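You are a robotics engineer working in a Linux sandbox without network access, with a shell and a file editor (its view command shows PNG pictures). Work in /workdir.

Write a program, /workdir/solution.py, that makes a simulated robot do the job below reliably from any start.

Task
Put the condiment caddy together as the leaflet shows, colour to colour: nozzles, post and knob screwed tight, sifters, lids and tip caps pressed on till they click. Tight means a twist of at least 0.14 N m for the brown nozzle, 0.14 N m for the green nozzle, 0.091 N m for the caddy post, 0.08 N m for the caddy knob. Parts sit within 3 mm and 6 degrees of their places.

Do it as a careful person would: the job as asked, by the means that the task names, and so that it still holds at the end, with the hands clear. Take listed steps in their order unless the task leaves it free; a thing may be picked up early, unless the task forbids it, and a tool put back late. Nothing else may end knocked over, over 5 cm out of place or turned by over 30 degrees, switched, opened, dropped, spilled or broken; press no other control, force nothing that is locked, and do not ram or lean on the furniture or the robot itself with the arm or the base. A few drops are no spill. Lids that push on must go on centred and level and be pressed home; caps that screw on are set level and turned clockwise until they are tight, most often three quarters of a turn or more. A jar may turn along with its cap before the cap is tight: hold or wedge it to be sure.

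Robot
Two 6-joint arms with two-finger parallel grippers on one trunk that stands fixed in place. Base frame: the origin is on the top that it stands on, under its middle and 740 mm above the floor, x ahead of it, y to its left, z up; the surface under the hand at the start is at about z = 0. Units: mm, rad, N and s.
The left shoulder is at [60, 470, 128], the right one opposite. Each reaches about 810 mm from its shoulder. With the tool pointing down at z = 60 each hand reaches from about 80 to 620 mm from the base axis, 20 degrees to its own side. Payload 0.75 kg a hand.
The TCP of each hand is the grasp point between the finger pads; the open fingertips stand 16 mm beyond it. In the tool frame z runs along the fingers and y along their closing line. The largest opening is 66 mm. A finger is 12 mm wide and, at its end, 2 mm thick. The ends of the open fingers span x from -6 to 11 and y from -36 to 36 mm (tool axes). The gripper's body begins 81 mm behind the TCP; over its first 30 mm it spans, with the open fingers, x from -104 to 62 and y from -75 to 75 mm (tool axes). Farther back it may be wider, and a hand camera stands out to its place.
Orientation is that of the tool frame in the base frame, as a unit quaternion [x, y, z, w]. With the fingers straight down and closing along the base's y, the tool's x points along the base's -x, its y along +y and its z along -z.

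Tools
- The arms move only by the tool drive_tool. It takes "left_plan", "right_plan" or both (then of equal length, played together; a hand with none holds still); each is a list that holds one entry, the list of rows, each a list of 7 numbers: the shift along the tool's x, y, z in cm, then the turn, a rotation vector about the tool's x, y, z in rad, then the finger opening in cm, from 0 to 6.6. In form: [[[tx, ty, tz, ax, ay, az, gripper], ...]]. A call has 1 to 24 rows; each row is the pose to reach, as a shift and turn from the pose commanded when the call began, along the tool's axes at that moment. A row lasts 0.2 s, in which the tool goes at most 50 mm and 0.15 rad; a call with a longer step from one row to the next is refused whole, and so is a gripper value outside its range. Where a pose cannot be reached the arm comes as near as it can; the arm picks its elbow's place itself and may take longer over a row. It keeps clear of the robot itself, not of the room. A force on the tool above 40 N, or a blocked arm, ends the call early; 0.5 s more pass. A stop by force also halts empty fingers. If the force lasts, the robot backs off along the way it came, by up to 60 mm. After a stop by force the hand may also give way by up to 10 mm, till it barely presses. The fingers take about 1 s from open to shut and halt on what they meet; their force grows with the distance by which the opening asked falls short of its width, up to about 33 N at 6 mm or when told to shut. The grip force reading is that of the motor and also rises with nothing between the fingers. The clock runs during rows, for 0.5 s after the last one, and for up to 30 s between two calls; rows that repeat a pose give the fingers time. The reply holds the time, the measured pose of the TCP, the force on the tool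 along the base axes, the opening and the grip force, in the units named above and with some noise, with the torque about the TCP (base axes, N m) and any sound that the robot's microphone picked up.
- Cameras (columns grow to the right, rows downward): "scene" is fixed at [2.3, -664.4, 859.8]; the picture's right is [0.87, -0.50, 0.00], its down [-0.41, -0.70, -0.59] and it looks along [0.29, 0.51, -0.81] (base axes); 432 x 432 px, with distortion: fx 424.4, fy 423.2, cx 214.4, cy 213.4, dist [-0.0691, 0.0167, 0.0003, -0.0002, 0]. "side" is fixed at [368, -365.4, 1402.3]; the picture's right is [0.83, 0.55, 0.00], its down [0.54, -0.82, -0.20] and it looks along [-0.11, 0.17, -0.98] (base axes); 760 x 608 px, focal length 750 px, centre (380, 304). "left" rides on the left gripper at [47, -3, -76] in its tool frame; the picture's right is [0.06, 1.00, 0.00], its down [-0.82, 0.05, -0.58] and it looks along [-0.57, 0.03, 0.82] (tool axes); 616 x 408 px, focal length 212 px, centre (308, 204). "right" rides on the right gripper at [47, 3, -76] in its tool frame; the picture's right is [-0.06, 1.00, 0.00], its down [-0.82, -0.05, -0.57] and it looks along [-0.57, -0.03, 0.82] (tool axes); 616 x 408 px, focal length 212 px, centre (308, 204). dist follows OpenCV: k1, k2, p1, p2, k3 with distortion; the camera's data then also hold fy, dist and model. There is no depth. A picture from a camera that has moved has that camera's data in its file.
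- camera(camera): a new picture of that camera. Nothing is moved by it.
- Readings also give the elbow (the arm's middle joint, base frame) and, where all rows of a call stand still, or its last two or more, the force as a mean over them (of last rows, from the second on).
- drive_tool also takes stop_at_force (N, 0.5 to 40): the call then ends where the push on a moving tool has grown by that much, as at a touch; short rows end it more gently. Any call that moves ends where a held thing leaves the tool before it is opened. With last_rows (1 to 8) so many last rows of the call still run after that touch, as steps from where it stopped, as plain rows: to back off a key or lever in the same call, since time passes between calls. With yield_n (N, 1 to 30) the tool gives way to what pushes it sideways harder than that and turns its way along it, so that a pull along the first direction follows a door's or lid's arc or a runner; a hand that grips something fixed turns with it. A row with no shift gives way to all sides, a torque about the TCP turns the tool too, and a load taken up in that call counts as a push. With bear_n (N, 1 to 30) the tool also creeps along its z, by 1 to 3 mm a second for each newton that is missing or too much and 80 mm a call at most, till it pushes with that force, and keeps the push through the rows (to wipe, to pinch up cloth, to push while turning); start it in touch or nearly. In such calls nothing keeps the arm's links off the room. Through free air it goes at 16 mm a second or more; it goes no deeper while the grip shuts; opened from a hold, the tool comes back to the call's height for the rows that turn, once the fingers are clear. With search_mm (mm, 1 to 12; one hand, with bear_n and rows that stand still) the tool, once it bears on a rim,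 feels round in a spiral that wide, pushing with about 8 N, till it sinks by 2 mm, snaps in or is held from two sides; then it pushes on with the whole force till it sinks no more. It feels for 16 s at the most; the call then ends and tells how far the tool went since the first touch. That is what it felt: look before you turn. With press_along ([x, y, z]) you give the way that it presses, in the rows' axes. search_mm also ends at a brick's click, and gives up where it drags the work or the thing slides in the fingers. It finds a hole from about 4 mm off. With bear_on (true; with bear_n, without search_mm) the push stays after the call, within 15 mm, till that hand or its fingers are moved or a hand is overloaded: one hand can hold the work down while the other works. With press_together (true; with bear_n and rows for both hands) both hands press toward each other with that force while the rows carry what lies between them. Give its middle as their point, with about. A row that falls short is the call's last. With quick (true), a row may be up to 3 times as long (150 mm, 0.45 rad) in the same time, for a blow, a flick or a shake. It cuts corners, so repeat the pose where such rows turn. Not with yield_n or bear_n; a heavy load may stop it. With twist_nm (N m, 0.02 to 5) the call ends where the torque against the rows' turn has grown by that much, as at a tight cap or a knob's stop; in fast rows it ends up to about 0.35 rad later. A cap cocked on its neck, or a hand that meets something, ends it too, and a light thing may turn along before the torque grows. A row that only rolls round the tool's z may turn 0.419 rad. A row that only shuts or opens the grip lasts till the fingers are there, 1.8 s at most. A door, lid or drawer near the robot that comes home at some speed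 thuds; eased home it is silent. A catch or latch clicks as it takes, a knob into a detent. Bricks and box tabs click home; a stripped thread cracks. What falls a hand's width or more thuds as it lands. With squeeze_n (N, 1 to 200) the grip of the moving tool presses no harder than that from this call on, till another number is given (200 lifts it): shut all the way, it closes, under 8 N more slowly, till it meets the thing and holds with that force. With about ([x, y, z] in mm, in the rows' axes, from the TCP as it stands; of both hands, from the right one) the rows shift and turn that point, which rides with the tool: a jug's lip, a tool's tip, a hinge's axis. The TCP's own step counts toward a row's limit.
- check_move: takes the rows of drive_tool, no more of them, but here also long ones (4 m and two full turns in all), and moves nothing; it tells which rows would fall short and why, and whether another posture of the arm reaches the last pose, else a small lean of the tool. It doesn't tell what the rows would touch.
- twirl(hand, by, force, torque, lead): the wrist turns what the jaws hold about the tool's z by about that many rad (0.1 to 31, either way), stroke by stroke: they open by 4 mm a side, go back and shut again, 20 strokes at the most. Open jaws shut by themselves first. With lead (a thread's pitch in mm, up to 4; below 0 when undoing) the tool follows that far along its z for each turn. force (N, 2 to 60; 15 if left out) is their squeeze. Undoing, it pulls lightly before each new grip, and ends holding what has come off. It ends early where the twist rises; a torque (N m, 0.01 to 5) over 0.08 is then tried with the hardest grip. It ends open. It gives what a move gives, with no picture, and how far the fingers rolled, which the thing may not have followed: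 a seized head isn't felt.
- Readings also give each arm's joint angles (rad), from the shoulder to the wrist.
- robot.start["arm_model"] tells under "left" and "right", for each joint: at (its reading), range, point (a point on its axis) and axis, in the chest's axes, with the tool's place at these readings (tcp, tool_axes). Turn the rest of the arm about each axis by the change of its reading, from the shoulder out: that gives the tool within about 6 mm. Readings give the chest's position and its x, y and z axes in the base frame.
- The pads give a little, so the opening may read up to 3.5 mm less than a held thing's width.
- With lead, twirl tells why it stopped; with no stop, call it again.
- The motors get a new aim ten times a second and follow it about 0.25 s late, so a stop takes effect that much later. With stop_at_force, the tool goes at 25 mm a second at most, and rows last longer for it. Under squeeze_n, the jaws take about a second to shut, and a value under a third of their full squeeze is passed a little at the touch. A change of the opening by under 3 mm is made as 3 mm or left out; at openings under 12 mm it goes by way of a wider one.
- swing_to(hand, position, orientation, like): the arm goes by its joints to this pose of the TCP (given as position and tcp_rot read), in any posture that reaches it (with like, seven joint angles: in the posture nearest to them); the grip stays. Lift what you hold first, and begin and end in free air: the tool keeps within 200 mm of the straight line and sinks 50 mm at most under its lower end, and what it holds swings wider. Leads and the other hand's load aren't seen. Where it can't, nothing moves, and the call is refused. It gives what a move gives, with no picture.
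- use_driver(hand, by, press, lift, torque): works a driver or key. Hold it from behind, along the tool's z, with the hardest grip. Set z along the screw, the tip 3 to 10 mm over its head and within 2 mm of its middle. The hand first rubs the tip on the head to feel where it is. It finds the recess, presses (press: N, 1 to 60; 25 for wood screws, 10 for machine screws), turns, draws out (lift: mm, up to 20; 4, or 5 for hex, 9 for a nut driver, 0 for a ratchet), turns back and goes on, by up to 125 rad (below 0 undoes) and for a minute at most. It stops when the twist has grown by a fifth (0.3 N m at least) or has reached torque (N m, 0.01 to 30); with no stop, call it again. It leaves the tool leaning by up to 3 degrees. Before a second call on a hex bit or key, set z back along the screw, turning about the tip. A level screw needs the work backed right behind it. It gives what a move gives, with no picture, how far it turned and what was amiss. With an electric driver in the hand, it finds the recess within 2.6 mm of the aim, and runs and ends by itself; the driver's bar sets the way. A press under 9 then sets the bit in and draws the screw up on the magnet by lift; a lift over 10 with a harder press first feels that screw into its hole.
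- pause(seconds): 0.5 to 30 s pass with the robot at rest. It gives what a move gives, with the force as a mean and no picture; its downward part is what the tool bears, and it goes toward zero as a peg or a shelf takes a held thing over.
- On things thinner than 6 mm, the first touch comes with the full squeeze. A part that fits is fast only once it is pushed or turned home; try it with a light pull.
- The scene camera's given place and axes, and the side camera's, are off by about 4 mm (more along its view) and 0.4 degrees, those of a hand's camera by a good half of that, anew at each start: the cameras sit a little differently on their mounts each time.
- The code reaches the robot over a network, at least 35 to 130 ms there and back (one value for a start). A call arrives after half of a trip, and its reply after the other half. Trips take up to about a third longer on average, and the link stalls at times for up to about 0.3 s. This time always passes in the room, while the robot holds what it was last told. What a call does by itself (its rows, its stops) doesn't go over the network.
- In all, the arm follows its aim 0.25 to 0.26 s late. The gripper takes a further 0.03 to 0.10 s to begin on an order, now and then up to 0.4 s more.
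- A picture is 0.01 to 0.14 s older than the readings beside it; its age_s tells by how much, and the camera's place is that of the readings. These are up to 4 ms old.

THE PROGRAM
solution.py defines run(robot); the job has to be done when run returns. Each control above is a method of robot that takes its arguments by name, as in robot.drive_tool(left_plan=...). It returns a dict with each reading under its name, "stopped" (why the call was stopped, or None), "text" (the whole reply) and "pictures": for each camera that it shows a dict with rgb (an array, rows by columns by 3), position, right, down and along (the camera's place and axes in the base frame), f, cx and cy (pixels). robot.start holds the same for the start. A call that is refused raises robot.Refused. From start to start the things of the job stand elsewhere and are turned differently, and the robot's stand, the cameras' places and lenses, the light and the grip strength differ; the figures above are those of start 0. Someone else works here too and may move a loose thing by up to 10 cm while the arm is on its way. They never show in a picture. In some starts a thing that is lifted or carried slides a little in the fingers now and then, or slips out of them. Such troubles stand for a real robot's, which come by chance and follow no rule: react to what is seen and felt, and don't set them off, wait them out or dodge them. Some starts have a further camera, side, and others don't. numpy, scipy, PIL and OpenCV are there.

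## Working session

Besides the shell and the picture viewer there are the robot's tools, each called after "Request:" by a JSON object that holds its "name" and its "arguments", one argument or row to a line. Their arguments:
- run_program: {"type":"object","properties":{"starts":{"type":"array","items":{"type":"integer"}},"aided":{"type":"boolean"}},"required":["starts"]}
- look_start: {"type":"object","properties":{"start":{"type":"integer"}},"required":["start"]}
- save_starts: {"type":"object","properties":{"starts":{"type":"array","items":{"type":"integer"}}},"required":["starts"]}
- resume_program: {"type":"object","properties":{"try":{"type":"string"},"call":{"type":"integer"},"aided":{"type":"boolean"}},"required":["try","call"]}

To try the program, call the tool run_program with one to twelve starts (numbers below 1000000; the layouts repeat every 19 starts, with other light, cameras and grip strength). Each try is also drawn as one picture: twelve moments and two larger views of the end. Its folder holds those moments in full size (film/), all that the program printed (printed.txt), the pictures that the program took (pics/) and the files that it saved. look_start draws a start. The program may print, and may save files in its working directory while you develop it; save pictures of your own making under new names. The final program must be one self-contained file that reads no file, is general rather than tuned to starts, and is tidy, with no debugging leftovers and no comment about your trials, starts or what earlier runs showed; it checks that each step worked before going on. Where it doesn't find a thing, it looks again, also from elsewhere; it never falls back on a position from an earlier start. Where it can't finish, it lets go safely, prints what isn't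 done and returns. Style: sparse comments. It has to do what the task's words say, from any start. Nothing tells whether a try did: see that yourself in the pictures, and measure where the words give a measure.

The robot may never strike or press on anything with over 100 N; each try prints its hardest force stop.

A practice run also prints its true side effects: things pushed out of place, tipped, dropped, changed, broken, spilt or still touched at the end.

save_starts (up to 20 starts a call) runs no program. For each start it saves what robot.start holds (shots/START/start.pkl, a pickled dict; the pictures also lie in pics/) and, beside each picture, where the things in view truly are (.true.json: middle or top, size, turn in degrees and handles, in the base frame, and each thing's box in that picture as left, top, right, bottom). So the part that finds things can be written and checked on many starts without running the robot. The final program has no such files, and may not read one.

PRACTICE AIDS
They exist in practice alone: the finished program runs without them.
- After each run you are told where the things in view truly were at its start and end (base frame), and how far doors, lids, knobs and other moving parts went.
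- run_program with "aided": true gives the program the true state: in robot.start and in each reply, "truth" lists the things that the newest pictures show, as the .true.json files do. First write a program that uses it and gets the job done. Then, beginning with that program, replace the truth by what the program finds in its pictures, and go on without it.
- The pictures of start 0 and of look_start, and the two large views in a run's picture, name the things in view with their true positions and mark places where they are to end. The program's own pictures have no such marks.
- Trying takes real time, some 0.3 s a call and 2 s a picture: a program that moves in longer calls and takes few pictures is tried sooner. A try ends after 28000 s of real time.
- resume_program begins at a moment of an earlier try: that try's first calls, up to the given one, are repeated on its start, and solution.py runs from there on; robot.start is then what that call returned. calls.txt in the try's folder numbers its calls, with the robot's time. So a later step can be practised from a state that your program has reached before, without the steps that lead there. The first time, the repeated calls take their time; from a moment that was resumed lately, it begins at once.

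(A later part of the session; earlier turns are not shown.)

```bash
cd /workdir && cat t38.py && cat t37.py && cat dv.py && cat src/b_vision.py
```

```text
from dv import *
for run,ns in (('030_start13',(39,41,43)),('030_start13',(48,50,52)),('025_start65',(963,965,967)),('025_start21',(977,979,981)),('025_start21',(885,887,889)),('025_start21',(996,998,1000))):
    t=time.time(); J,pics=loadpics(run,ns); b=[t for t in J.parts if t.name=='post'][0]; g=J.floor(); c0=np.mean([p.pose()[0] for p in pics],0)*[1,1,0]; g=g[norm(g-c0)<230]
    c=candidates(J.world,pics,b,g,True); print(run,ns,c0.round(),round(time.time()-t))
    for s,p,R in c[:4]: print('    ',round(s,2),(p+R[:,2]*83).round(),R[:,2].round(2))
import sys,os; sys.path.insert(0,'/workdir')
import dev, numpy as np
from core import *
PLAN={'10':['yellow shaker','yellow sifter','yellow lid'],'12':['green cruet','green nozzle'],'13':['post','knob'],'14':['brown cruet','red shaker']}
def run(robot):
    def exp(J):
        for name in PLAN[os.getcwd().split('start')[-1]]:
            part=[t for t in J.parts if t.name==name][0]
            def drop():
                J.bring_near()
                g=J.plan_grip(part,J.arms,[0]); J.grasp(g); arm=g.arm; J.lift(arm,part)
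                spot=J.spots(part)[0]; out=spot-arm.shoulder; yaw=np.arctan2(out[1],out[0])
                lean=0 if part.height<30 else 0.8
                travel(J.world,arm,spot+(part.spec.grip+(70 if lean==0 else 30))*UP,tool(yaw,lean))
                arm.grip(60); arm.send([arm.aim]*8); print('dropped',name,arm.sounds[-1:],[(t['centre'],t.get('tilt')) for k,t in dev.G['robot'].truth.items() if k==name])
                raise Trouble('dropped')
            J.attempt(drop,1)
            J.attempt(partial(J.install,part),3,lambda:part.done)
            if not part.done: print('FAILED',name)
        J.attempt(J.review,1)
    dev.go(robot,only=exp)
# offline helpers
import numpy as np, cv2, types, time, sys
import core
from core import *
from dev0 import read_log, dec
from mont import mont
np.set_printoptions(suppress=True,precision=2,linewidth=200)
def overlay(world,pic,sc=2,things=None):
    im=cv2.resize((np.clip(pic.plain*200,0,255)).astype(np.uint8)[...,::-1],None,fx=sc,fy=sc,interpolation=cv2.INTER_CUBIC)
    c=cv2.findContours(cv2.resize(1-pic.free,None,fx=sc,fy=sc,interpolation=cv2.INTER_NEAREST),cv2.RETR_LIST,cv2.CHAIN_APPROX_SIMPLE)[0]
    cv2.drawContours(im,c,-1,(0,160,255),1)
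    for t in things or world.things:
        if t.hand not in (None,pic.arm): continue
        p,R=world.pose_in(pic,t)
        e=Edges(pic,t,p,R,[o for o in world.things if o is not t and o.pieces],np.zeros((6,6)))
        if e.count<10: continue
        m=e.match(np.zeros(6),.9).max(1)
        for u,k in zip(e.uv,m): cv2.circle(im,tuple(((u+.5)*sc*16-8).astype(int)),14,(255,0,255) if k>.4 else (255,255,0),-1,cv2.LINE_AA,4)
    return im
def truth(rep):
    out={}
    for t in rep.get('truth') or []:
        w=t['name'].split(); n='caddy' if 'caddy' in w and len(w)==2 and w[1]=='caddy' else w[0]+' '+('tip cap' if w[-1]=='cap' else w[-1])
        out[n]=t
    return out
def offline(run):
    L=read_log(run); st=dict(L[0][2]); st['pictures']={k:dec(v) for k,v in st['pictures'].items()}
    robot=types.SimpleNamespace(start=st); arms={s:Arm(robot,s) for s in('left','right')}
    return L,arms,World(list(arms.values()))
import pickle, glob
_L={}
def getlog(run):
    if run not in _L: _L[run]=read_log('runs/'+run)
    return _L[run]
def fresh(J):
    J.world.__dict__.setdefault('lost',set()); J.__dict__.setdefault('blocked',[])
    for t in J.world.things+J.parts:
        n=Thing(t.kind,t.colour)
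        t.__dict__.pop('extent',0)
        for k,v in n.__dict__.items():
            if k in('pieces','radius','height','extent') or k not in t.__dict__: t.__dict__[k]=v
        if t in J.parts: t.spec=KINDS[t.kind]
def looks(run):
    return sorted(int(f.split('/')[-1][:4]) for f in glob.glob(f'runs/{run}/ck/* look.ck'))
def ckload(run,n):
    L=getlog(run); J=pickle.load(open(f'runs/{run}/ck/{n:04d} look.ck','rb')); fresh(J)
    side=L[n][1]['camera']; arm=J.arms[side=='right']
    pic=Picture(arm,dec(L[n][2]['pictures'][side])); pic.q=arm.q
    T={}
    for k in range(max(n-0,0),n+1): T.update(truth(L[k][2]))
    return J,pic,T
def loadpics(run,ns,first=0):
    L=getlog(run); pics=[]
    J=pickle.load(open(f'runs/{run}/ck/{ns[-1]:04d} look.ck','rb')); fresh(J)
    for n in ns:
        K=pickle.load(open(f'runs/{run}/ck/{n:04d} look.ck','rb')); e=L[n-first]; side=e[1]['camera']; arm=J.arms[side=='right']; a=K.arms[side=='right']
        arm.q,arm.width=a.q,a.width
        pic=Picture(arm,dec(e[2]['pictures'][side])); pic.q=a.q; J.world.observe(pic); pics.append(pic)
    return J,pics


# ---------------------------------------------------------------- seeing

class Picture:
    """A hand camera's picture, with the joint readings that belong to it."""

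    def __init__(self, arm, data):
        self.arm, self.f = arm, data['f']
        self.centre = np.array([data['cx'], data['cy']]) - 0.5
        place, axes = camera_pose(data)
        R = axes @ arm.mount[1].T
        self.q = refine(arm.q, place - R @ arm.mount[0] - arm.shoulder, R)
        self.rgb = cv2.GaussianBlur(data['rgb'].astype(np.float32), (0, 0), 0.6)
        self.size = np.array(self.rgb.shape[1::-1])
        self.shift = np.zeros(6)
        self.fingers = arm.finger_outlines()
        self.mask()
        self.balance()

    def mask(self):
        """Marks where the fingers leave the view free."""
        self.free = np.ones(self.rgb.shape[:2], np.uint8)
        place, axes = self.arm.camera_in_tool()
        for sign, finger in zip((-1, 1), self.fingers):
            uv = self.pixels((finger - place) @ axes)
            far = [uv[3] + 3 * (uv[3] - uv[2]), (self.centre[0] + sign * 2000, 2000), uv[0] + (sign * 400, 10)]
            cv2.fillPoly(self.free, [np.vstack([uv, far]).round().astype(np.int32)], 0)
        self.free = cv2.erode(self.free, np.ones((7, 7)))

    def balance(self):
        """Scales the colours so that the trays are white and of value 1."""
        rgb = self.rgb[::3, ::3][self.free[::3, ::3] > 0] + 1
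        pale = rgb[rgb.min(1) > 0.8 * rgb.max(1)]
        pale = pale[pale.min(1) > 0.8 * np.percentile(rgb.max(1), 70)]
        if len(pale) > 500 and len(self.arm.casts) < 5:
            pale = pale[pale[:, 2] >= np.median(pale[:, 2])]
            self.arm.casts.append(np.median(pale / pale.mean(1, keepdims=True), 0))
        cast = np.median(self.arm.casts, 0) if self.arm.casts else np.ones(3)
        level = np.percentile((rgb / cast).max(1), 88)
        self.plain = (self.rgb / (cast * level)).astype(np.float32)

    def pose(self):
        p, R = self.arm.pose(self.q)
        place, axes = self.arm.camera_in_tool()
        return p + R @ place + self.shift[:3], rot(self.shift[3:]) @ R @ axes

    def pixels(self, local):
        return self.f * local[..., :2] / np.maximum(local[..., 2:], 1) + self.centre

    def project(self, X):
        eye, axes = self.pose()
        return self.pixels((X - eye) @ axes)

    def shows(self, uv):
        return sample(self.free, uv, cv2.INTER_NEAREST) > 0


def camera_pose(data):
    u, _, v = np.linalg.svd(np.array([data['right'], data['down'], data['along']], float).T)
    return np.array(data['position'], float), u @ v


def sample(image, uv, how=cv2.INTER_LINEAR, outside=0.0):
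    grid = np.ascontiguousarray(uv, np.float32)
    out = cv2.remap(image, grid.reshape(-1, 1 if grid.ndim < 3 else grid.shape[-2], 2), None, how, borderValue=outside)
    return out.reshape(grid.shape[:-1] + image.shape[2:])


SOFT = 0.35


class Edges:
    """The edges that a picture shows near those expected of a thing at a pose."""

    def __init__(self, pic, thing, p, R, others, spread):
        eye, axes = pic.pose()
        X, T, N, outline, colours = thing.edges((eye - p) @ R, 3.2 / pic.f)
        outline &= colours != 'faint'
        X, T, N = p + X @ R.T, T @ R.T, N @ R.T
        local = (X - eye) @ axes
        uv = pic.pixels(local)
        keep = (local[:, 2] > 25) & (uv > 4).all(1) & (uv < pic.size - 5).all(1)
        solids = [(thing, (p, R))] + [(other, other.pose()) for other in others]
        if thing.kind != 'fingers':
            keep &= pic.shows(uv)
            for solid, pose in solids:
                if keep.any():
                    keep[keep] = ~solid.hides((X + 0.25 * N)[keep], eye, pose=pose)
        X, T, N, outline, colours, local, uv = (a[keep] for a in (X, T, N, outline, colours, local, uv))
        self.count, self.uv, self.outline = len(X), uv, outline
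        if self.count < 10:
            return
        across = np.cross(T, X - eye)
        across *= np.sign((across * N).sum(1) + 1e-9)[:, None]
        # An outline before a ground of its own colour shows no better than an inner edge.
        behind = X + 1.5 * unit(across) + 250 * unit(X - eye)
        for solid, pose in solids:
            if any(colour in colours for _, _, colour in solid.pieces):
                outline &= ~solid.hides(behind, eye, colours, pose)
        normal = (across @ axes)[:, :2]
        across *= (pic.f / local[:, 2] / (norm(normal) + 1e-9))[:, None]
        normal = unit(normal)
        # From close by, the outlines' own errors count for more than a pixel.
        unsharp = np.hypot(1, SOFT * pic.f / local[:, 2:])
        self.J = np.c_[across, np.cross(X - p, across)] / unsharp
        spreads = np.sqrt(((self.J @ spread) * self.J).sum(1))
        self.spread = spreads.max()
        reach = np.ceil(np.clip(2.5 * spreads * unsharp[:, 0], 2.2 * unsharp[:, 0], 22).max())
        s = np.arange(-reach - 2.5, reach + 2.6, 0.5)
        line = uv[:, None] + normal[:, None] * s[:, None]
        rgb = sum(sample(pic.plain, line + k * normal[:, None, ::-1] * [1, -1], cv2.INTER_CUBIC) for k in (-1, 0, 1)) / 3
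        r, g, b = np.moveaxis(rgb[:, 5:-3] - rgb[:, 3:-5], 2, 0)
        slope = np.sqrt(((r + g + b) / 3) ** 2 + (r - g) ** 2 + ((r + g) / 2 - b) ** 2)
        before, mid, after = slope[:, :-2], slope[:, 1:-1], slope[:, 2:]
        weight = (mid >= before) * (mid > after) * mid ** 2 / (mid ** 2 + 0.03 ** 2)
        favour = 0.6 + 0.4 * mid / (mid + 0.08)
        weight[~outline] *= 0.7
        for colour in set(colours[outline]) - {None}:
            mine = outline & (colours == colour)
            like = likeness(rgb[mine], colour)
            weight[mine] *= 0.15 + 0.85 * np.maximum(like[:, :-10], like[:, 2:-8])
            favour[mine] *= 1 - 0.5 * like[:, 9:-1]
        place = (s[5:-5] + 0.25 * np.clip((after - before) / np.maximum(2 * mid - before - after, 1e-9), -1, 1)) / unsharp
        best = np.argsort(-weight * favour, 1)[:, :int(2 + reach // 3)]
        self.place, self.weight, self.favour = (np.take_along_axis(a, best, 1) for a in (place, weight * favour, favour))

    def match(self, shifts, blur):
        miss = (shifts @ self.J.T)[..., None] - self.place
        return self.weight / (1 + 0.5 * (miss / blur) ** 2) ** 2

    def settle(self, shift, prior, origin, blurs):
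        """Pulls a pose shift onto the edges; gives it with the edges' information on it."""
        for blur in blurs:
            fit = self.match(shift, blur)
            pick = fit.argmax(1)[:, None]
            w, place = np.take_along_axis(fit, pick, 1)[:, 0], np.take_along_axis(self.place, pick, 1)[:, 0]
            w = w / (0.6 + blur ** 2)
            info, pull = self.J.T @ (self.J * w[:, None]), self.J.T @ (w * place)
            shift = origin + prior @ np.linalg.solve(np.eye(6) + info @ prior, pull - info @ origin)
        return shift, info, pull

    def search(self, prior):
        """The best shift among many that are drawn from the prior."""
        size, axes = np.linalg.eigh(prior)
        draws = DRAWS[:60 if self.spread < 1.5 else None]
        shifts = (draws * np.sqrt(np.maximum(size, 0))) @ axes.T
        blur = max(0.9, self.spread / 4)
        scores = self.match(shifts, blur).max(2).sum(1) - 0.5 * (draws ** 2).sum(1)
        inverse_prior = np.linalg.inv(prior + 1e-9 * np.eye(6))
        tries = [self.settle(shifts[i], prior, np.zeros(6), np.geomspace(blur, 0.6, 6))[0]
                 for i in np.argsort(-scores)[:3 if self.spread < 1.5 else 8]]
        return max(tries, key=lambda x: self.match(x, 0.6).max(1).sum() - 0.5 * x @ inverse_prior @ x)

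    def quality(self, shift):
        """How much of the outline is there, and on how many points that rests. Inner edges count where they show."""
        match = (self.match(shift, 0.9) / self.favour).max(1)
        evidence = np.where(self.outline, 1, 0.1 + 0.3 * match).sum()
        return match @ np.where(self.outline, 1, 0.4) / evidence, evidence


DRAWS = np.random.default_rng(1).normal(size=(900, 6)) * np.linspace(0, 1.3, 900)[:, None] ** 0.25


class World:
    """The filter. Its state: 18 errors for each arm, 6 for the picture in work, 6 for each thing."""

    ARM = np.diag(np.square([0.05] * 6 + [6] * 3 + [0.006] * 3 + [2.5] * 3 + [0.006] * 3))
    PICTURE = slice(36, 42)

    def __init__(self, arms):
        self.arms, self.things, self.lost = arms, [], set()
        self.P = np.zeros((42, 42))
        self.P[:18, :18] = self.P[18:36, 18:36] = self.ARM

    def save(self):
        return self.P.copy(), [arm.errors.copy() for arm in self.arms], [(t, t.p, t.R) for t in self.things]

    def restore(self, saved):
        P, errors, poses = saved
        self.P[:len(P), :len(P)] = P
        for arm, values in zip(self.arms, errors):
            arm.errors = values
        self.things = [thing for thing, _, _ in poses]
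        for thing, p, R in poses:
            thing.p, thing.R = p, R

    def forget(self, slot, cov):
        self.P[slot] = 0
        self.P[:, slot] = 0
        self.P[slot, slot] = cov

    def put(self, thing, p, R, cov, hand=None):
        """Starts tracking a thing anew at a pose."""
        if thing.slot is None:
            thing.slot = slice(len(self.P), len(self.P) + 6)
            self.P = np.pad(self.P, (0, 6))
        if thing not in self.things:
            self.things.append(thing)
        self.lost.discard(thing)
        thing.support = None
        thing.p, thing.R, thing.hand = np.array(p, float), R, hand
        self.forget(thing.slot, cov)

    def mount(self, thing, base, offset, cov):
        """Starts tracking a thing that stands on another, at an offset in that one's frame."""
        self.put(thing, base.p + base.R @ offset, base.R, cov)
        A = carry(thing.p - base.p)
        self.P[thing.slot] = A @ self.P[base.slot]
        self.P[:, thing.slot] = self.P[:, base.slot] @ A.T
        self.P[thing.slot, thing.slot] += cov
        thing.support = base

    def lose(self, thing):
        """Stops tracking a thing. If it was not in a hand, its last place is still kept clear."""
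        if thing in self.things:
            self.things.remove(thing)
        if not thing.hand:
            self.lost.add(thing)
        thing.p, thing.R = thing.pose()
        thing.hand = thing.support = None

    def borne(self, base):
        """A thing and all that stands on it."""
        return [base] + [t for child in self.things if child.support is base for t in self.borne(child)]

    def stir(self, base, cov):
        """Allows for a thing having moved, together with what it bears."""
        A = np.zeros((len(self.P), 6))
        for thing in self.borne(base):
            A[thing.slot] = carry(thing.p - base.p)
        self.P += A @ cov @ A.T

    def gain(self, pic, thing, p):
        """How the state moves a thing at p against a picture's camera."""
        arm = pic.arm
        tip, R = arm.pose(pic.q)
        eye = pic.pose()[0]
        G = np.zeros((6, len(self.P)))

        def rigid(axes, pivot):
            return np.block([[axes, np.cross(axes.T, p - pivot).T], [0 * EYE, axes]])

        G[:, arm.slot.start + 12:arm.slot.stop] = -rigid(R, eye)
        if thing.hand is None:
            axes, places = arm.joints(pic.q)
            G[:, arm.slot.start:arm.slot.start + 6] = -np.c_[np.cross(axes, p - places), axes].T
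            G[:, arm.slot.start + 6:arm.slot.start + 12] = -rigid(EYE, arm.shoulder)
            G[:, self.PICTURE] = -rigid(EYE, eye)
        if thing.slot:
            G[:, thing.slot] = np.eye(6) if thing.hand is None else np.kron(np.eye(2), R)
        return G

    def update(self, pic, G, info, pull):
        PG = self.P @ G.T
        K = PG @ np.linalg.inv(np.eye(len(G)) + info @ G @ PG)
        step = K @ pull
        self.P -= K @ info @ PG.T
        self.P = (self.P + self.P.T) / 2
        pic.shift += step[self.PICTURE]
        for arm in self.arms:
            arm.errors += step[arm.slot]
        for thing in self.things:
            thing.p, thing.R = thing.p + step[thing.slot][:3], rot(step[thing.slot][3:]) @ thing.R

    def pose_in(self, pic, thing):
        """A thing's pose; one in the camera's own hand keeps its place against that camera."""
        if thing.hand is not pic.arm:
            return thing.pose()
        eye, axes = pic.pose()
        place, mount = pic.arm.camera_in_tool()
        R = axes @ mount.T
        return eye + R @ (thing.p - place), R @ thing.R

    def fit(self, pic, thing, p, R, prior):
        """Fits a thing to a picture: quality, number of edge points, shift, information and pull."""
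        others = [t for t in self.things if t is not thing and t.pieces]
        edges = Edges(pic, thing, p, R, others, prior)
        if edges.count < 10:
            return None
        first = edges.search(prior)
        edges = Edges(pic, thing, p + first[:3], rot(first[3:]) @ R, others, 0 * prior)
        if edges.count < 10:
            return None
        shift, info, pull = edges.settle(np.zeros(6), prior, -first, (0.9, 0.7, 0.6, 0.6))
        floor = np.linalg.inv(np.eye(6) + info @ spread(0.12, 0.2, 0.12 / thing.extent, 0.12 / thing.extent))
        return *edges.quality(shift), first + shift, floor @ info, floor @ (pull + info @ first)

    def track(self, pic, thing, least=0.42):
        """Updates the state from one thing; gives how well it was seen, or None if it is not in view."""
        p, R = self.pose_in(pic, thing)
        G = self.gain(pic, thing, p)
        fit = self.fit(pic, thing, p, R, G @ self.P @ G.T)
        if fit is None:
            return None
        quality, count, _, info, pull = fit
        if quality > least + 1.5 / count:
            self.update(pic, G, info, pull)
        return quality if count >= 12 else None

    def follow(self, pic, thing):
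        """Tracks a thing, and where it shows poorly, allows for it having been nudged."""
        quality = self.track(pic, thing)
        if quality is None or quality > 0.45:
            return quality
        saved, place, root = self.save(), thing.p, thing.root()
        self.stir(root, root.leeway(2 if root.support else 5))
        again = self.track(pic, thing, max(quality + 0.08, 0.45))
        if (thing.p != place).any():
            return again
        self.restore(saved)
        return quality

    def begin(self, pic):
        pic.shift[:] = 0
        self.forget(self.PICTURE, spread(0.35, 0.35, 0.0018, 0.0018))

    def observe(self, pic, focus=None):
        """Tracks all things in a picture, the large ones first."""
        self.begin(pic)
        things = [t for t in self.things if not t.hand]
        things.sort(key=lambda t: (t.kind != 'caddy', t.kind != 'tray', np.trace(self.P[t.slot, t.slot])))
        return {t: (self.follow if t is focus or t.kind == 'caddy' else self.track)(pic, t) for t in things}


def carry(lever):
    """How a small rigid motion shows at a point that is a lever away."""
    return np.block([[EYE, np.cross(EYE, lever).T], [0 * EYE, EYE]])
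```

```bash
cd /workdir && cat src/a_base.py
```

```text
"""Puts the condiment caddy together as its leaflet shows.

Units are mm, rad and N. The hand cameras track every thing by its outline; one Kalman
filter holds the things' poses together with the errors of the arms' readings.
"""
from collections import namedtuple
from contextlib import suppress
from copy import copy
from functools import partial
from itertools import product

import cv2
import numpy as np
from scipy.spatial.transform import Rotation

EYE = np.eye(3)
UP = EYE[2]
DOWN = np.diag([-1.0, 1.0, -1.0])
TURN = 2 * np.pi


class Trouble(Exception):
    """A step did not work out and may be tried again."""


def rot(w):
    return cv2.Rodrigues(np.asarray(w, float))[0]


def rotvec(R):
    return Rotation.from_matrix(R).as_rotvec()


def norm(v):
    return np.linalg.norm(v, axis=-1)


def unit(v):
    return v / (norm(v)[..., None] + 1e-12)


def heading(a):
    return np.stack([np.cos(a), np.sin(a), 0 * a], -1)


def between(a, b):
    """The smallest rotation that takes direction a to direction b."""
    axis = np.cross(a, b)
    return rot(unit(axis) * np.arctan2(norm(axis), a @ b))


def spread(xy, z, tilt, yaw=1e-4):
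    """The covariance of a pose."""
    return np.diag(np.square([xy, xy, z, tilt, tilt, yaw]))


def tool(yaw, lean=0.0):
    """Fingers down, turned by yaw and leaning about their closing line."""
    return rot(UP * yaw) @ rot([0, -lean, 0]) @ DOWN


# ---------------------------------------------------------------- the things

RINGS = ('red', 'brown', 'green', 'yellow', 'blue', 'grey')
RING_CENTRES = 60 * heading(np.arange(6) * TURN / 6)
BOTTLES = ('shaker', 'cruet')
DECK, RING_TOP = 16.0, 32.0
TRAY_HALF, TRAY_CORNER, TRAY_RIM, TRAY_FLOOR = np.array([118.0, 150.3]), 25.0, 11.1, 4.0

# Outlines as (radius, height), from the foot outward, up and inward.
PROFILES = {name: np.array(points, float) for name, points in {
    'shaker': [(0, 0), (20.7, 0), (20.7, 57.7), (13.5, 57.7), (13.5, 67.6), (11, 68), (11, 20)],
    'cruet': [(0, 0), (20.7, 0), (20.7, 86), (12.5, 99), (11.6, 109.8), (9.2, 110), (9.2, 60)],
    'sifter': [(0, 0), (20.7, 0), (20.7, 1.5), (17.7, 1.5), (17.7, 13.6), (0, 13.6)],
    'lid': [(0, 0), (21, 0), (21, 16.6), (18.2, 20), (0, 20)],
    'nozzle': [(0, 0), (16.9, 0), (16.8, 14.4), (6.3, 14.4), (3, 34.8), (1.3, 35), (1.3, 20)],
    'tip cap': [(0, 20), (6.8, 20), (6.8, 0), (8.9, 0), (9.2, 20.7), (7.9, 24.9), (0, 25)],
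    'post': [(0, 0), (7.5, 0), (7.5, 155), (3, 155), (3, 166.3), (0, 167)],
    'knob': [(0, 0), (11.1, 0), (17.8, 13.8), (17.8, 25.6), (11.1, 32.7), (0, 32.7)],
    'socket': [(12, 0), (12, 35), (9.5, 35), (9.5, 0)],
    'caddy': [(0, 0), (91.8, 0), (91.8, 15.6), (0, 15.6)],
    'stud': [(2.8, 15.6), (2.8, 28), (0, 28)],
    'ring': [(26, 15.6), (26, 32), (22.9, 32), (22.9, 15.6)],
}.items()}

# Up to their shoulders these show what is round them, and their own outline only faintly.
FAINT = ('cruet', 'post')

# Ranges of hue (degrees), saturation and value against the trays' white.
COLOURS = {
    'red': ((-14, 13), (0.3, 2), (0.2, 2)),
    'brown': ((14, 31), (0.22, 2), (0.12, 0.76)),
    'wood': ((29, 41), (0.28, 2), (0.35, 2)),
    'yellow': ((42, 62), (0.4, 2), (0.35, 2)),
    'green': ((75, 160), (0.2, 2), (0.12, 2)),
    'blue': ((200, 245), (0.2, 2), (0.15, 2)),
    'grey': ((-99, 399), (-1, 0.17), (0.25, 0.82)),
    'steel': ((-99, 399), (-1, 0.3), (0.2, 2)),
    'white': ((-99, 399), (-1, 0.15), (0.62, 2)),
}

# One finger's outline in the tool frame, its y counted from the pad's face.
FINGER = np.array([(16, 21.2, -24), (8.76, 0.06, 16.76), (-1.23, -0.17, 16.23), (-16.7, 4.25, -24)])


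def likeness(rgb, colour):
    """How well white-balanced pixels match a colour, from 0 to 1."""
    hsv = cv2.cvtColor(np.ascontiguousarray(rgb, np.float32), cv2.COLOR_RGB2HSV)
    hsv[..., 0] = (hsv[..., 0] + 60) % 360 - 60
    if colour == 'grey':
        hsv[..., 2] -= 4 * np.clip(rgb[..., 2] - rgb[..., 0] - 0.01, 0, 0.05) * (hsv[..., 2] > 0.6)
    out = 1.0
    for i, ((lo, hi), soft) in enumerate(zip(COLOURS[colour], (4, 0.1, 0.14))):
        out = out * np.clip(0.5 + np.minimum(hsv[..., i] - lo, hi - hsv[..., i]) / soft, 0, 1)
    return out


def turned_edges(profile, eye, step):
    """Points on the edges of a solid of revolution that face an eye.

    Gives places, tangents, outward directions and whether the outline runs there.
    """
    r, z = profile.T
    sides = np.diff(profile, axis=0)
    normals = unit(sides[:, ::-1] * [1, -1])
    out = []
    for j in np.flatnonzero(r[1:-1] > 0) + 1:
        count = int(np.clip(TURN * r[j] / step, 8, 70))
        e = heading(np.arange(count) * TURN / count)
        X = r[j] * e + z[j] * UP
        n1, n2 = (n[0] * e + n[1] * UP for n in normals[j - 1:j + 1])
        f1, f2 = (((eye - X) * n).sum(1) > 0 for n in (n1, n2))
        out.append([a[f1 | f2] for a in (X, np.cross(UP, e), unit(n1 + n2), f1 ^ f2)])
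    for j in np.flatnonzero(sides[:, 1] > 0):
        cos = (r[j] + sides[j, 0] / sides[j, 1] * (eye[2] - z[j])) / (norm(eye[:2]) + 1e-9)
        count = min(int(sides[j, 1] / step), 24)
        if abs(cos) < 1 and count:
            t = (np.arange(count)[:, None] + 0.5) / count
            for sign in (-1, 1):
                e = heading(np.arctan2(eye[1], eye[0]) + sign * np.arccos(cos))
                along = sides[j, 0] * e + sides[j, 1] * UP
                out.append([r[j] * e + z[j] * UP + t * along, unit(along) + 0 * t, e + 0 * t, t[:, 0] > 0])
    return [np.concatenate(a) for a in zip(*out)]


def line_edges(corners, outward, step):
    """The same for straight edges."""
    out = []
    for (a, b), n in zip(corners, outward):
        count = max(int(norm(b - a) / step), 2)
        t = (np.arange(count)[:, None] + 0.5) / count
        out.append([a + t * (b - a), unit(b - a) + 0 * t, n + 0 * t, t[:, 0] > 0])
    return [np.concatenate(a) for a in zip(*out)]


def cuts(profile, X, eye):
    """Which of the lines from points X to the eye cut a solid of revolution."""
    d = eye - X
    (r0, z0), (r1, z1) = profile[:-1].T[:, :, None], profile[1:].T[:, :, None]
    z1 = np.where(z1 == z0, z0 + 0.02, z1)
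    slope = (r1 - r0) / (z1 - z0)
    u, v = r0 + slope * (X[:, 2] - z0), slope * d[:, 2]
    a = (d[:, :2] ** 2).sum(1) - v * v
    b = (X[:, :2] * d[:, :2]).sum(1) - u * v
    square = b * b - a * ((X[:, :2] ** 2).sum(1) - u * u)
    root = np.sqrt(np.maximum(square, 0))
    t = np.array([-b - root, -b + root]) / np.where(a == 0, 1e-9, a)
    h = X[:, 2] + t * d[:, 2]
    return ((square > 0) & (t > 0) & (t < 1) & ((h - z0) * (h - z1) <= 0)).any((0, 1))


class Thing:
    """A rigid thing; its pose is in the base frame, or in the tool frame while it is held."""

    def __init__(self, kind, colour, p=None, R=EYE):
        self.kind, self.colour, self.R = kind, colour, R
        self.p = None if p is None else np.array(p, float)
        self.name = f'{colour} {kind}' if colour in RINGS else kind
        self.hand = self.slot = self.support = None
        self.pieces = [(PROFILES[kind], np.zeros(3), colour)] if kind in PROFILES else []
        self.radius, self.height = PROFILES[kind].max(0) if self.pieces else (norm(TRAY_HALF), TRAY_RIM)
        if kind in FAINT:
            shape = PROFILES[kind]
            self.pieces = [(shape[:3], np.zeros(3), 'faint'), (np.vstack([(0, shape[2, 1] - 2), shape[2:]]), np.zeros(3), colour)]
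        if kind == 'caddy':
            self.pieces.append((PROFILES['stud'], np.zeros(3), 'steel'))
            self.pieces += [(PROFILES['ring'], c, name) for c, name in zip(RING_CENTRES, RINGS)]
            self.height = RING_TOP

    @property
    def extent(self):
        return np.hypot(self.radius, self.height / 2)

    def pose(self):
        if self.hand is None:
            return self.p, self.R
        p, R = self.hand.pose()
        return p + R @ self.p, R @ self.R

    def middle(self):
        p, R = self.pose()
        return p + R[:, 2] * self.height / 2

    def stands(self):
        return self.R[2, 2] > 0.9

    def lies(self):
        return abs(self.R[2, 2]) < 0.7

    def root(self):
        """The thing that this one is fastened to, or itself."""
        return self.support.root() if self.support and self.kind not in BOTTLES else self

    def leeway(self, xy):
        """How a thing may have moved on what it rests on."""
        return spread(xy, 0.1, 0.001, xy / 20 if self.lies() else xy / 90 if self.kind == 'caddy' else 1e-4)

    def edges(self, eye, grain):
        """Edge points in the thing's own frame, an angle apart as an eye sees them, each with its colour."""
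        def step(middle):
            return grain * max(norm(eye - middle), 60)

        if self.kind == 'tray':
            ends = [(s * TRAY_HALF[i] * EYE[i] + TRAY_RIM * UP, (TRAY_HALF[1 - i] - TRAY_CORNER) * EYE[1 - i], s * EYE[i])
                    for i in (0, 1) for s in (-1, 1)]
            groups = [(line_edges([(m - h, m + h) for m, h, _ in ends], [e[2] for e in ends], 2 * step(0)), 0, 'white')]
        elif self.kind == 'fingers':
            fingers = self.hand.finger_outlines()
            groups = [(line_edges([f[i:i + 2] for f in fingers for i in range(3)],
                                  [n for s in (-1, 1) for n in (EYE[0], UP, -s * EYE[1])], step(0)), 0, None)]
        else:
            groups = [(turned_edges(shape, eye - at, step(at + shape[:, 1].mean() * UP)), at, colour)
                      for shape, at, colour in self.pieces]
        rows = [(X + at, T, N, outline, np.full(len(X), colour, object)) for (X, T, N, outline), at, colour in groups]
        return [np.concatenate(a) for a in zip(*rows)]

    def hides(self, X, eye, colours=None, pose=None):
        """Which points lie behind this thing, or behind a piece of it that has their colour."""
        p, R = pose or self.pose()
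        line = unit(X - eye)
        offset = p + R[:, 2] * self.height / 2 - eye
        near = norm(offset - (line @ offset)[:, None] * line) < self.extent
        out = np.zeros(len(X), bool)
        for shape, at, colour in self.pieces:
            mine = near if colours is None else near & (colours == colour)
            if mine.any():
                out[mine] |= cuts(shape, (X[mine] - p) @ R - at, (eye - p) @ R - at)
        return out


# ---------------------------------------------------------------- the arms' geometry

AXES = EYE[[2, 1, 1, 0, 1, 0]]
LINKS = np.array([(0, 0, 0), (59.55, 0, 300), (300, 0, 0), (0, 0, 0), (0, 0, 0), (199.7, 0, 0)])
FLANGE = np.array([(0, 0, 1.0), (0, 1, 0), (-1, 0, 0)])
RANGES = np.array([(-3.05, -1.815, 0.035, -3.05, -1.83, -3.05), (3.05, 1.22, 3.107, 3.05, 2.199, 3.05)])


def forward(q):
    """The tool's pose and the joints' axes and places, from the shoulder."""
    p, R, axes, places = np.zeros(3), EYE, [], []
    for axis, link, angle in zip(AXES, LINKS, q - np.eye(6)[2] * np.pi / 2):
        axes.append(R @ axis)
        places.append(p)
        R = R @ rot(axis * angle)
        p = p + R @ link
    return p, R @ FLANGE, np.array(axes), np.array(places)


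def inverse(p, R):
    """Joint angles for a pose, with the elbow up; the arm is stretched if it is too far."""
    wrist = p - LINKS[5, 0] * R[:, 2]
    upper, lower, kink = norm(LINKS[1]), LINKS[2, 0], np.arctan2(LINKS[1, 0], LINKS[1, 2])
    bend = np.arccos(np.clip((wrist @ wrist - upper ** 2 - lower ** 2) / (2 * upper * lower), -1, 1))
    q1 = np.arctan2(wrist[1], wrist[0])
    q2 = np.arctan2(norm(wrist[:2]), wrist[2]) - np.arctan2(lower * np.sin(bend), upper + lower * np.cos(bend)) - kink
    q3 = bend + kink
    W = (rot(UP * q1) @ rot([0, q2 + q3 - np.pi / 2, 0])).T @ R @ FLANGE.T
    return np.array([q1, q2, q3, np.arctan2(W[1, 0], -W[2, 0]), np.arccos(np.clip(W[0, 0], -1, 1)),
                     np.arctan2(W[0, 1], W[0, 2])])


def refine(q, p, R):
    """Joint angles near q that agree with a pose, whose place is read more finely than they are."""
    at, turned, axes, places = forward(q)
    J = np.c_[np.cross(axes, at - places) / 100, axes].T
    return q + np.linalg.solve(J.T @ J + np.eye(6), J.T @ np.r_[(p - at) / 100, rotvec(R @ turned.T)])


def lags(q):
    """By how much each joint's aim must lead it against gravity, and against friction."""
    p, _, _, places = forward(q)
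    far = (norm(places[4, :2]) + norm(p[:2])) / 600 - 1
    return np.array([(0, -11 - 16 * far, -8, 0, 0, 0), (4.5, 8.7 + 5.5 * far, 7.5, 0.3, 0.7, 4)]) / 1000
```

```bash
cd /workdir && cat src/c_arm.py src/e_plan.py
```

```text
# ---------------------------------------------------------------- moving

STIFFNESS = np.array([50, 260, 180, 40, 80, 8]) * 1000.0
REACH = 597.0


class Arm:
    """One arm, moved by true poses; it makes up for the errors of its readings and for friction."""

    def __init__(self, robot, side):
        self.robot, self.side = robot, side
        self.sign = 1 if side == 'left' else -1
        self.shoulder = np.array([60.0, 470 * self.sign, 128])
        self.slot = slice(0, 18) if side == 'left' else slice(18, 36)
        self.errors = np.zeros(18)
        self.casts = []
        self.held = None
        self.wall = -600.0
        self.sounds, self.drags = [], [0.05]
        self.opening = 66.0
        self.read(robot.start)
        p, R = forward(self.q)[:2]
        place, axes = camera_pose(robot.start['pictures'][side])
        self.mount = (place - self.shoulder - p) @ R, R.T @ axes
        # For each joint: what its aim's lead lacks, and a factor on its friction.
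        self.play = np.c_[np.zeros(6), np.ones(6)]
        self.doubt = np.array([np.diag([0.003 ** 2, 0.2 ** 2])] * 6)
        self.rebase()

    def read(self, reply):
        self.reply = reply
        R = Rotation.from_quat(reply[self.side + '_tcp_rot']).as_matrix()
        angles = np.delete(reply[self.side + '_joint angles'], 2) * [-self.sign, 1, 1, -self.sign, 1, -self.sign]
        self.q = refine(angles, np.array(reply[self.side + '_position']) - self.shoulder, R)
        self.width = reply[self.side + '_gripper_width']
        self.force = np.array(reply.get(self.side + '_mean force', reply[self.side + '_force']))
        self.twist = reply[self.side + '_wrist_torque'][2]
        self.sounds += [text for text in reply['text'].splitlines() if text.startswith('heard')]

    def pose(self, q=None):
        p, R = forward((self.q if q is None else q) + self.errors[:6])[:2]
        base = rot(self.errors[9:12])
        return self.shoulder + self.errors[6:9] + base @ p, base @ R

    def joints(self, q):
        axes, places = forward(q + self.errors[:6])[2:]
        base = rot(self.errors[9:12])
        return axes @ base.T, self.shoulder + self.errors[6:9] + places @ base.T

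    def camera_in_tool(self):
        return self.mount[0] + self.errors[12:15], rot(self.errors[15:]) @ self.mount[1]

    def finger_outlines(self):
        return [(FINGER + [0, self.width / 2, 0]) * [1, sign, 1] for sign in (-1, 1)]

    def solve(self, p, R):
        """The readings at which the tool truly has a pose."""
        base = rot(self.errors[9:12])
        return inverse((p - self.shoulder - self.errors[6:9]) @ base, base.T @ R) - self.errors[:6]

    def reaches(self, q, slack=0.0):
        """Whether readings lie within the joints' ranges, clear of a straight elbow or wrist and of the wall."""
        bend, wrist = q[2] + min(self.errors[2], 0), q[4] + min(self.errors[4], 0)
        inside = np.minimum(q - RANGES[0], RANGES[1] - q).min()
        elbow = self.shoulder[1] + (LINKS[1] @ [np.cos(q[1]), 0, np.sin(q[1])]) * np.sin(q[0])
        return bool(min(inside - 0.05, (bend - 0.42) / 3, wrist - 0.25, (elbow - self.wall - 110) / 200) > -slack)

    def spare(self, p):
        """How much farther than some places the arm reaches with its fingers down."""
        return REACH - norm(p + LINKS[5, 0] * UP - self.shoulder - self.errors[6:9])

    def nearest(self, p, R):
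        """A pose's place, drawn toward the shoulder or away from it till the arm reaches it."""
        out = (p - self.shoulder) * [1, 1, 0]
        for shift in np.arange(0, 200, 4.0) * np.sign(300 - norm(out)):
            if self.reaches(self.solve(p + shift * unit(out), R)):
                return p + shift * unit(out)
        return None

    def route(self, poses, speed=30.0, start=None):
        """Readings along straight lines through poses, a row apart."""
        p0, R0 = start or self.pose()
        q0 = self.solve(p0, R0)
        out = []
        for p, R in poses:
            q = self.solve(p, R)
            # The roll is split off so that the wrist goes the way that its range allows.
            roll = q[5] - q0[5] - (q[0] - q0[0])
            rest = rotvec(R @ (R0 @ rot(UP * roll)).T)
            count = int(max(norm(p - p0) / speed, (abs(roll) + norm(rest)) / 0.125, abs(q - q0)[:3].max() / 0.15)) + 1
            for t in np.arange(1, count + 1) / count:
                out.append(self.solve(p0 + t * (p - p0), rot(t * rest) @ R0 @ rot(UP * t * roll)))
            p0, R0, q0 = p, R, q
        return np.array(out)

    def send(self, aims, **options):
        """Commands a list of joint aims, in as few calls as the rows' limits allow."""
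        poses = [forward(self.aim)[:2]]
        steps = []
        for last, aim in zip([self.aim] + list(aims), aims):
            p, R = forward(aim)[:2]
            turn = max(norm(rotvec(R.T @ poses[-1][1])), abs(aim - last)[5] - abs(aim - last)[0])
            count = int(max(norm(p - poses[-1][0]) / 47, turn / (0.143 if (aim - last)[:5].any() else 0.41))) + 1
            steps += [last + (aim - last) * (k + 1) / count for k in range(count)]
            poses += [forward(q)[:2] for q in steps[-count:]]
        for first in range(0, len(steps), 24):
            p0, R0 = poses[first]
            rows = [[*((p - p0) @ R0 / 10).tolist(), *rotvec(R0.T @ R).tolist(), self.opening / 10]
                    for p, R in poses[first + 1:first + 25]]
            try:
                self.read(self.robot.drive_tool(**{self.side + '_plan': [rows]}, **options))
            except self.robot.Refused as refusal:
                raise Trouble(f'a move was refused: {refusal}') from refusal
            self.aim = steps[first + len(rows) - 1]
            if self.reply['stopped']:
                self.rebase()
                return False
        return True

    def lead(self, q, ways=0):
        """The aim with which the arm comes to rest at q, its joints coming from these ways."""
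        sag, friction = lags(q)
        return q + sag + self.play[:, 0] + ways * friction * self.play[:, 1]

    def rebase(self):
        """The commanded pose is not known exactly at the start and after a stop."""
        self.aim = self.lead(self.q)
        self.doubt[:, 0, 0] += 0.005 ** 2

    def leads(self, route):
        """Aims for a route, each joint led through its play; and the way that each joint went last."""
        aim, last, ways, aims = self.aim, self.q, np.zeros(6), []
        for q in route:
            moving = abs(q - last) > [0.0008, 0.0008, 0.001, 0.0015, 0.0015, 0.004]
            ways = np.where(moving, np.sign(q - last), ways)
            aim = np.where(moving, self.lead(q, ways), aim)
            last = np.where(moving, q, last)
            aims.append(aim)
        return aims, ways

    def learn(self, before, ways):
        """Learns each joint's play from where it came to rest in free air."""
        miss = np.clip(self.aim - self.lead(self.q, ways), -0.012, 0.012)
        for i in np.flatnonzero(ways):
            self.doubt[i] += np.diag([(0.003 * abs(self.q - before).max()) ** 2 + 0.0006 ** 2, 0.01 ** 2])
            h = np.array([1, ways[i] * lags(self.q)[1, i]])
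            k = self.doubt[i] @ h / (h @ self.doubt[i] @ h + 0.003 ** 2)
            self.play[i] += k * miss[i]
            self.doubt[i] -= np.outer(k, h @ self.doubt[i])
        self.play[:, 1] = np.clip(self.play[:, 1], 0.5, 2)

    def move(self, poses, speed=30.0, within=None):
        """Goes through poses in free air, and corrects the last one till it is within some mm."""
        p, R = poses[-1]
        for _ in range(4):
            route = self.route(poses, speed)
            if len(route) > 1 and abs(route[-1] - route[-2]).max() > 0.02:
                route = np.insert(route, -1, 0.8 * route[-1] + 0.2 * route[-2], 0)
            before = self.q
            aims, ways = self.leads(route)
            if not self.send(aims):
                raise Trouble(f'the {self.side} arm was stopped: {self.reply["stopped"]}')
            at, turned = self.pose()
            if self.force[2] > 10 and at[2] > p[2]:
                return
            self.learn(before, ways)
            if within is None or (norm((at - p) * [1, 1, 0.5]) < within and norm(rotvec(turned.T @ R)) < 0.012 * within):
                return
            poses = [(p, R)]

    def springs(self, force):
        """The lead of the joints' aims with which the tool pushes with a force."""
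        axes, places = self.joints(self.q)
        return np.cross(axes, self.pose()[0] - places) @ force / STIFFNESS

    def relax(self):
        self.send([self.lead(self.q)] * 2)

    def push(self, force):
        """Bears down with a force on what the tool has met."""
        rest, lead = np.r_[self.lead(self.q)[:5], self.aim[5]], 0.9 * force
        for _ in range(4):
            if abs(self.force[2] - force) < 1.5 + force / 40:
                break
            if not self.send([rest + self.springs(-lead * UP)] * 3):
                break
            lead = np.clip(lead + 0.9 * (force - self.force[2]), 0, force + 10)

    def roll(self, angle, pace=0.4, **options):
        """Turns the last joint alone, clockwise from above; tells whether it went all the way."""
        count = int(abs(angle) / pace - 1e-6) + 1
        return self.send(self.aim + np.outer(np.arange(1, count + 1) * angle / count, np.eye(6)[5]), **options)

    def clicked(self):
        return any(word in sound for sound in self.sounds for word in ('snap', 'click'))

    def grip(self, opening):
        self.opening = float(np.clip(opening, 0, 66))
        self.send([self.aim] * 2)

    def snap(self):
        pic = Picture(self, self.robot.camera(camera=self.side)['pictures'][self.side])
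        self.q = pic.q
        return pic


# ---------------------------------------------------------------- keeping clear

# The hand as balls (x, y, z, radius) in the tool frame; a finger's y counts from its pad.
FINGER_BALLS = np.array([
    (0.5, 1.3, 14.5, 1.8), (4, 1.3, 14.5, 1.8), (7.5, 1.3, 14.5, 1.8), (-1, 3, 8, 3), (3.5, 3, 8, 3), (8, 3, 8, 3),
    (-3, 5, 0, 4.8), (2.5, 5, 0, 4.8), (8, 5, 0, 4.8), (-5, 8.5, -12, 7.5), (7, 8.5, -12, 7.5), (-8, 12.5, -24, 10),
    (7, 12.5, -24, 10), (-11, 15, -38, 12), (11, 15, -38, 12), (-15, 17, -52, 13), (19, 17, -52, 13),
    (-7, 17, -68, 14), (8, 17, -68, 14)])
BODY_BALLS = np.array(
    [(x, y, -92, 17) for x in (-6, 6) for y in np.linspace(-64, 64, 7)]
    + [(x, y, z, 21) for x, z in ((-92, -115), (-70, -122)) for y in (-10, 10)]
    + [(-22, 0, -100, 17), (22, 0, -100, 17), (52, 0, -87, 15), (-46, 0, -125, 17), (0, 0, -140, 38), (0, 0, -195, 45)])


def hand_balls(opening):
    finger = FINGER_BALLS + [0, opening / 2, 0, 0]
    return np.vstack([finger, finger * [1, -1, 1, 1], BODY_BALLS])


def thing_balls(thing, p, R):
    """Balls that fill a thing at a pose."""
    r = min(thing.radius / 2, 6)
    ring = (thing.radius - r) * heading(np.arange(8) * TURN / 8)
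    X = np.vstack([ring + z * UP for z in np.linspace(r, thing.height - r, int(thing.height / 22) + 2)])
    return np.c_[p + X @ R.T, np.full(len(X), r)]


class Room:
    """What stands about, as upright tubes (x, y, outer radius, inner radius, top)."""

    def __init__(self, world, skip=()):
        self.world = world
        tubes = [(0, 0, 60, -99, 900)] + [(60, y, r, -999, top) for y in (-470, 470) for r, top in ((125, 30), (60, 190))]
        self.trays = [t for t in world.things if t.kind == 'tray']
        for thing in world.things + list(world.lost):
            if thing in skip or thing.hand or not thing.pieces:
                continue
            if thing.R[2, 2] < 0.95:
                ends = thing.p + np.outer(np.linspace(0.25, 0.75, int(thing.height / 30) + 2) * thing.height, thing.R[:, 2])
                tubes += [(x, y, 1.15 * thing.radius, -99, z + thing.radius) for x, y, z in ends]
                continue
            for shape, at, _ in thing.pieces:
                inner = shape[-1, 0] if thing.kind == 'caddy' and shape[-1, 0] else -999
                for (r0, z0), (r1, z1) in zip(shape, shape[1:]):
                    if z1 > z0:
                        x, y, z = thing.p + thing.R @ (at + z1 * UP)
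                        tubes.append((x, y, max(r0, r1), inner, z))
        self.tubes = np.array(tubes, float)
        # The leaflet leans back from behind the trays.
        self.back = max([t.p[0] + abs(t.R[0, :2]) @ TRAY_HALF for t in self.trays], default=470) + 15

    def gaps(self, X):
        """Distances from points to the nearest thing that stands up from the floor."""
        x, y, outer, inner, top = self.tubes.T
        rho = np.hypot(X[..., :1] - x, X[..., 1:2] - y)
        sides = [(np.maximum(rho - outer, inner - rho), X[..., 2:] - top)]
        sides += [(abs(tray_distance((X - t.p) @ t.R)[..., None] + 2.5) - 2.5, X[..., 2:] - TRAY_RIM) for t in self.trays]
        out = np.minimum((self.back + 0.5 * X[..., 2] - X[..., 0]) * 0.89, X[..., 1] - self.world.arms[1].wall)
        for a, b in sides:
            out = np.minimum(out, (np.hypot(np.maximum(a, 0), np.maximum(b, 0)) + np.minimum(np.maximum(a, b), 0)).min(-1))
        return out

    def clearance(self, balls, poses):
        """The least gap of balls that ride with the tool, for each of some poses."""
        X = np.array([p + balls[:, :3] @ R.T for p, R in poses])
        low = X[..., 2] - balls[:, 3] - floor_at(self.world, X)
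        return np.minimum(self.gaps(X) - balls[:, 3], np.where(balls[:, 3] < 6.5, 12, 1) * low).min(1)


def line(a, b, R, step=8.0):
    return [(a + t * (b - a), R) for t in np.linspace(0, 1, int(norm(b - a) / step) + 2)]


def travel(world, arm, p, R, within=None):
    """Takes the tool to a pose over whatever stands in the way."""
    room = Room(world)
    p0, R0 = arm.pose()
    balls, slid = hand_balls(max(arm.opening, arm.width)), None
    if arm.held:
        load = thing_balls(arm.held, arm.held.p, arm.held.R)
        balls, slid = np.vstack([balls, load]), load - np.r_[UP @ R0 * arm.held.height / 5, 0]

    def margin(balls, along, most):
        gaps, at = room.clearance(balls, along), np.array([pose[0] for pose in along])
        # Near the ends no more room can be asked for than there is.
        return (gaps - np.minimum(most, np.minimum(gaps[0] + norm(at - p0) / 8, gaps[-1] + norm(at - p) / 8) - 1.5)).min()

    ways = [[]]
    for z in np.arange(max(p0[2], p[2]), 340, 25):
        a, b = (arm.nearest(np.array([*at[:2], z]), turned) for at, turned in ((p0, R0), (p, R)))
        if a is not None and b is not None:
            ways.append([(a, R0), (b, R)])
            out = ((a + b) / 2 - arm.shoulder) * [1, 1, 0]
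            middle = tool(np.arctan2(out[1], out[0]))
            ways += [[(a, R0), (arm.shoulder * [1, 1, 0] + r * unit(out) + z * UP, middle), (b, R)] for r in (330,)]
    best = None
    for via in ways:
        poses = via + [(p, R)]
        route = arm.route(poses, 14)
        if abs(np.diff(route, axis=0)).max(initial=0) > 0.5 or not all(arm.reaches(q, 0.04) for q in route[:-1]):
            continue
        along = [(p0, R0)] + [arm.pose(q) for q in route]
        spare = margin(balls, along, 16)
        if arm.held:
            spare = min(spare, margin(slid, along, 3) / 4)
        if best is None or spare > best[0] + 1:
            best = spare, poses
        if spare >= 0:
            break
    if best is None or best[0] < -12:
        raise Trouble(f'no clear way for the {arm.side} arm')
    arm.move(best[1], 28 if arm.held else 38, within)
```

```bash
cd /workdir && export OMP_NUM_THREADS=1 && cat mont.py | head -20 && python3 t38.py && python3 - <<'E'
import cv2, numpy as np
ims=[cv2.imread(f'/workdir/runs/030_start13/ov/{n:04d}.jpg') for n in (39,41,43,48)]
ims=[cv2.resize(i,None,fx=.62,fy=.62,interpolation=cv2.INTER_AREA) for i in ims]
cv2.imwrite('/workdir/v/a.png',np.vstack([np.hstack(ims[:2]),np.hstack(ims[2:])]))
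E
```

```text
import sys, cv2, numpy as np
def mont(ims, out, cols=2, scale=1.0, labels=None):
    ims=[cv2.imread(m) if isinstance(m,str) else m for m in ims]
    ims=[cv2.resize(np.ascontiguousarray(m),None,fx=scale,fy=scale,interpolation=cv2.INTER_CUBIC if scale>1 else cv2.INTER_AREA) for m in ims]
    h=max(m.shape[0] for m in ims); w=max(m.shape[1] for m in ims)
    rows=(len(ims)+cols-1)//cols
    o=np.zeros((rows*h,cols*w,3),np.uint8)
    for i,m in enumerate(ims):
        r,c=divmod(i,cols); o[r*h:r*h+m.shape[0],c*w:c*w+m.shape[1]]=m
        if labels: cv2.putText(o,str(labels[i]),(c*w+4,r*h+16),0,0.55,(0,255,255),1,cv2.LINE_AA)
    cv2.imwrite(out,o)
if __name__=='__main__':
    out,cols,scale=sys.argv[1],int(sys.argv[2]),float(sys.argv[3])
    mont(sys.argv[4:],out,cols,scale,[a.split('/')[-1] for a in sys.argv[4:]])
030_start13 (39, 41, 43) [150.  81.   0.] 6
     0.54 [240. 194.  12.] [0. 1. 0.]
     0.48 [322. -13.  12.] [-1.  0.  0.]
     0.47 [234. 112.  12.] [0. 1. 0.]
     0.46 [234. 104.  12.] [0. 1. 0.]
030_start13 (48, 50, 52) [227. 111.   0.] 7
     0.48 [312. 275.  12.] [-1.  0.  0.]
     0.48 [326. 275.  12.] [1. 0. 0.]
     0.46 [316. 260.  12.] [-1.  0.  0.]
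     0.44 [234. 173.  87.] [0. 0. 1.]
025_start65 (963, 965, 967) [142.   8.   0.] 4
     0.59 [206.  11.   8.] [1. 0. 0.]
     0.55 [234. 196.  12.] [0. 1. 0.]
     0.54 [198.  14.   8.] [1. 0. 0.]
     0.51 [316.  -7.  12.] [-1.  0.  0.]
025_start21 (977, 979, 981) [155. -35.   0.] 5
     0.56 [380.  -4.  12.] [1. 0. 0.]
     0.52 [372.  -4.  12.] [1. 0. 0.]
     0.5 [330.  -7.  12.] [1. 0. 0.]
     0.48 [370.  -7.  12.] [-1.  0.  0.]
025_start21 (885, 887, 889) [127.  32.   0.] 5
     0.68 [138.  32.  83.] [0. 0. 1.]
     0.56 [243. 200.  12.] [0. 1. 0.]
     0.51 [246. 208.  12.] [0. 1. 0.]
     0.48 [243. 190.  12.] [0. 1. 0.]
025_start21 (996, 998, 1000) [ 436. -146.    0.] 5
     0.56 [498.  -4.   8.] [-0. -1.  0.]
     0.54 [ 501. -248.    8.] [0. 1. 0.]
     0.54 [ 501. -156.    8.] [-0. -1.  0.]
     0.53 [498.   8.   8.] [0. 1. 0.]
```

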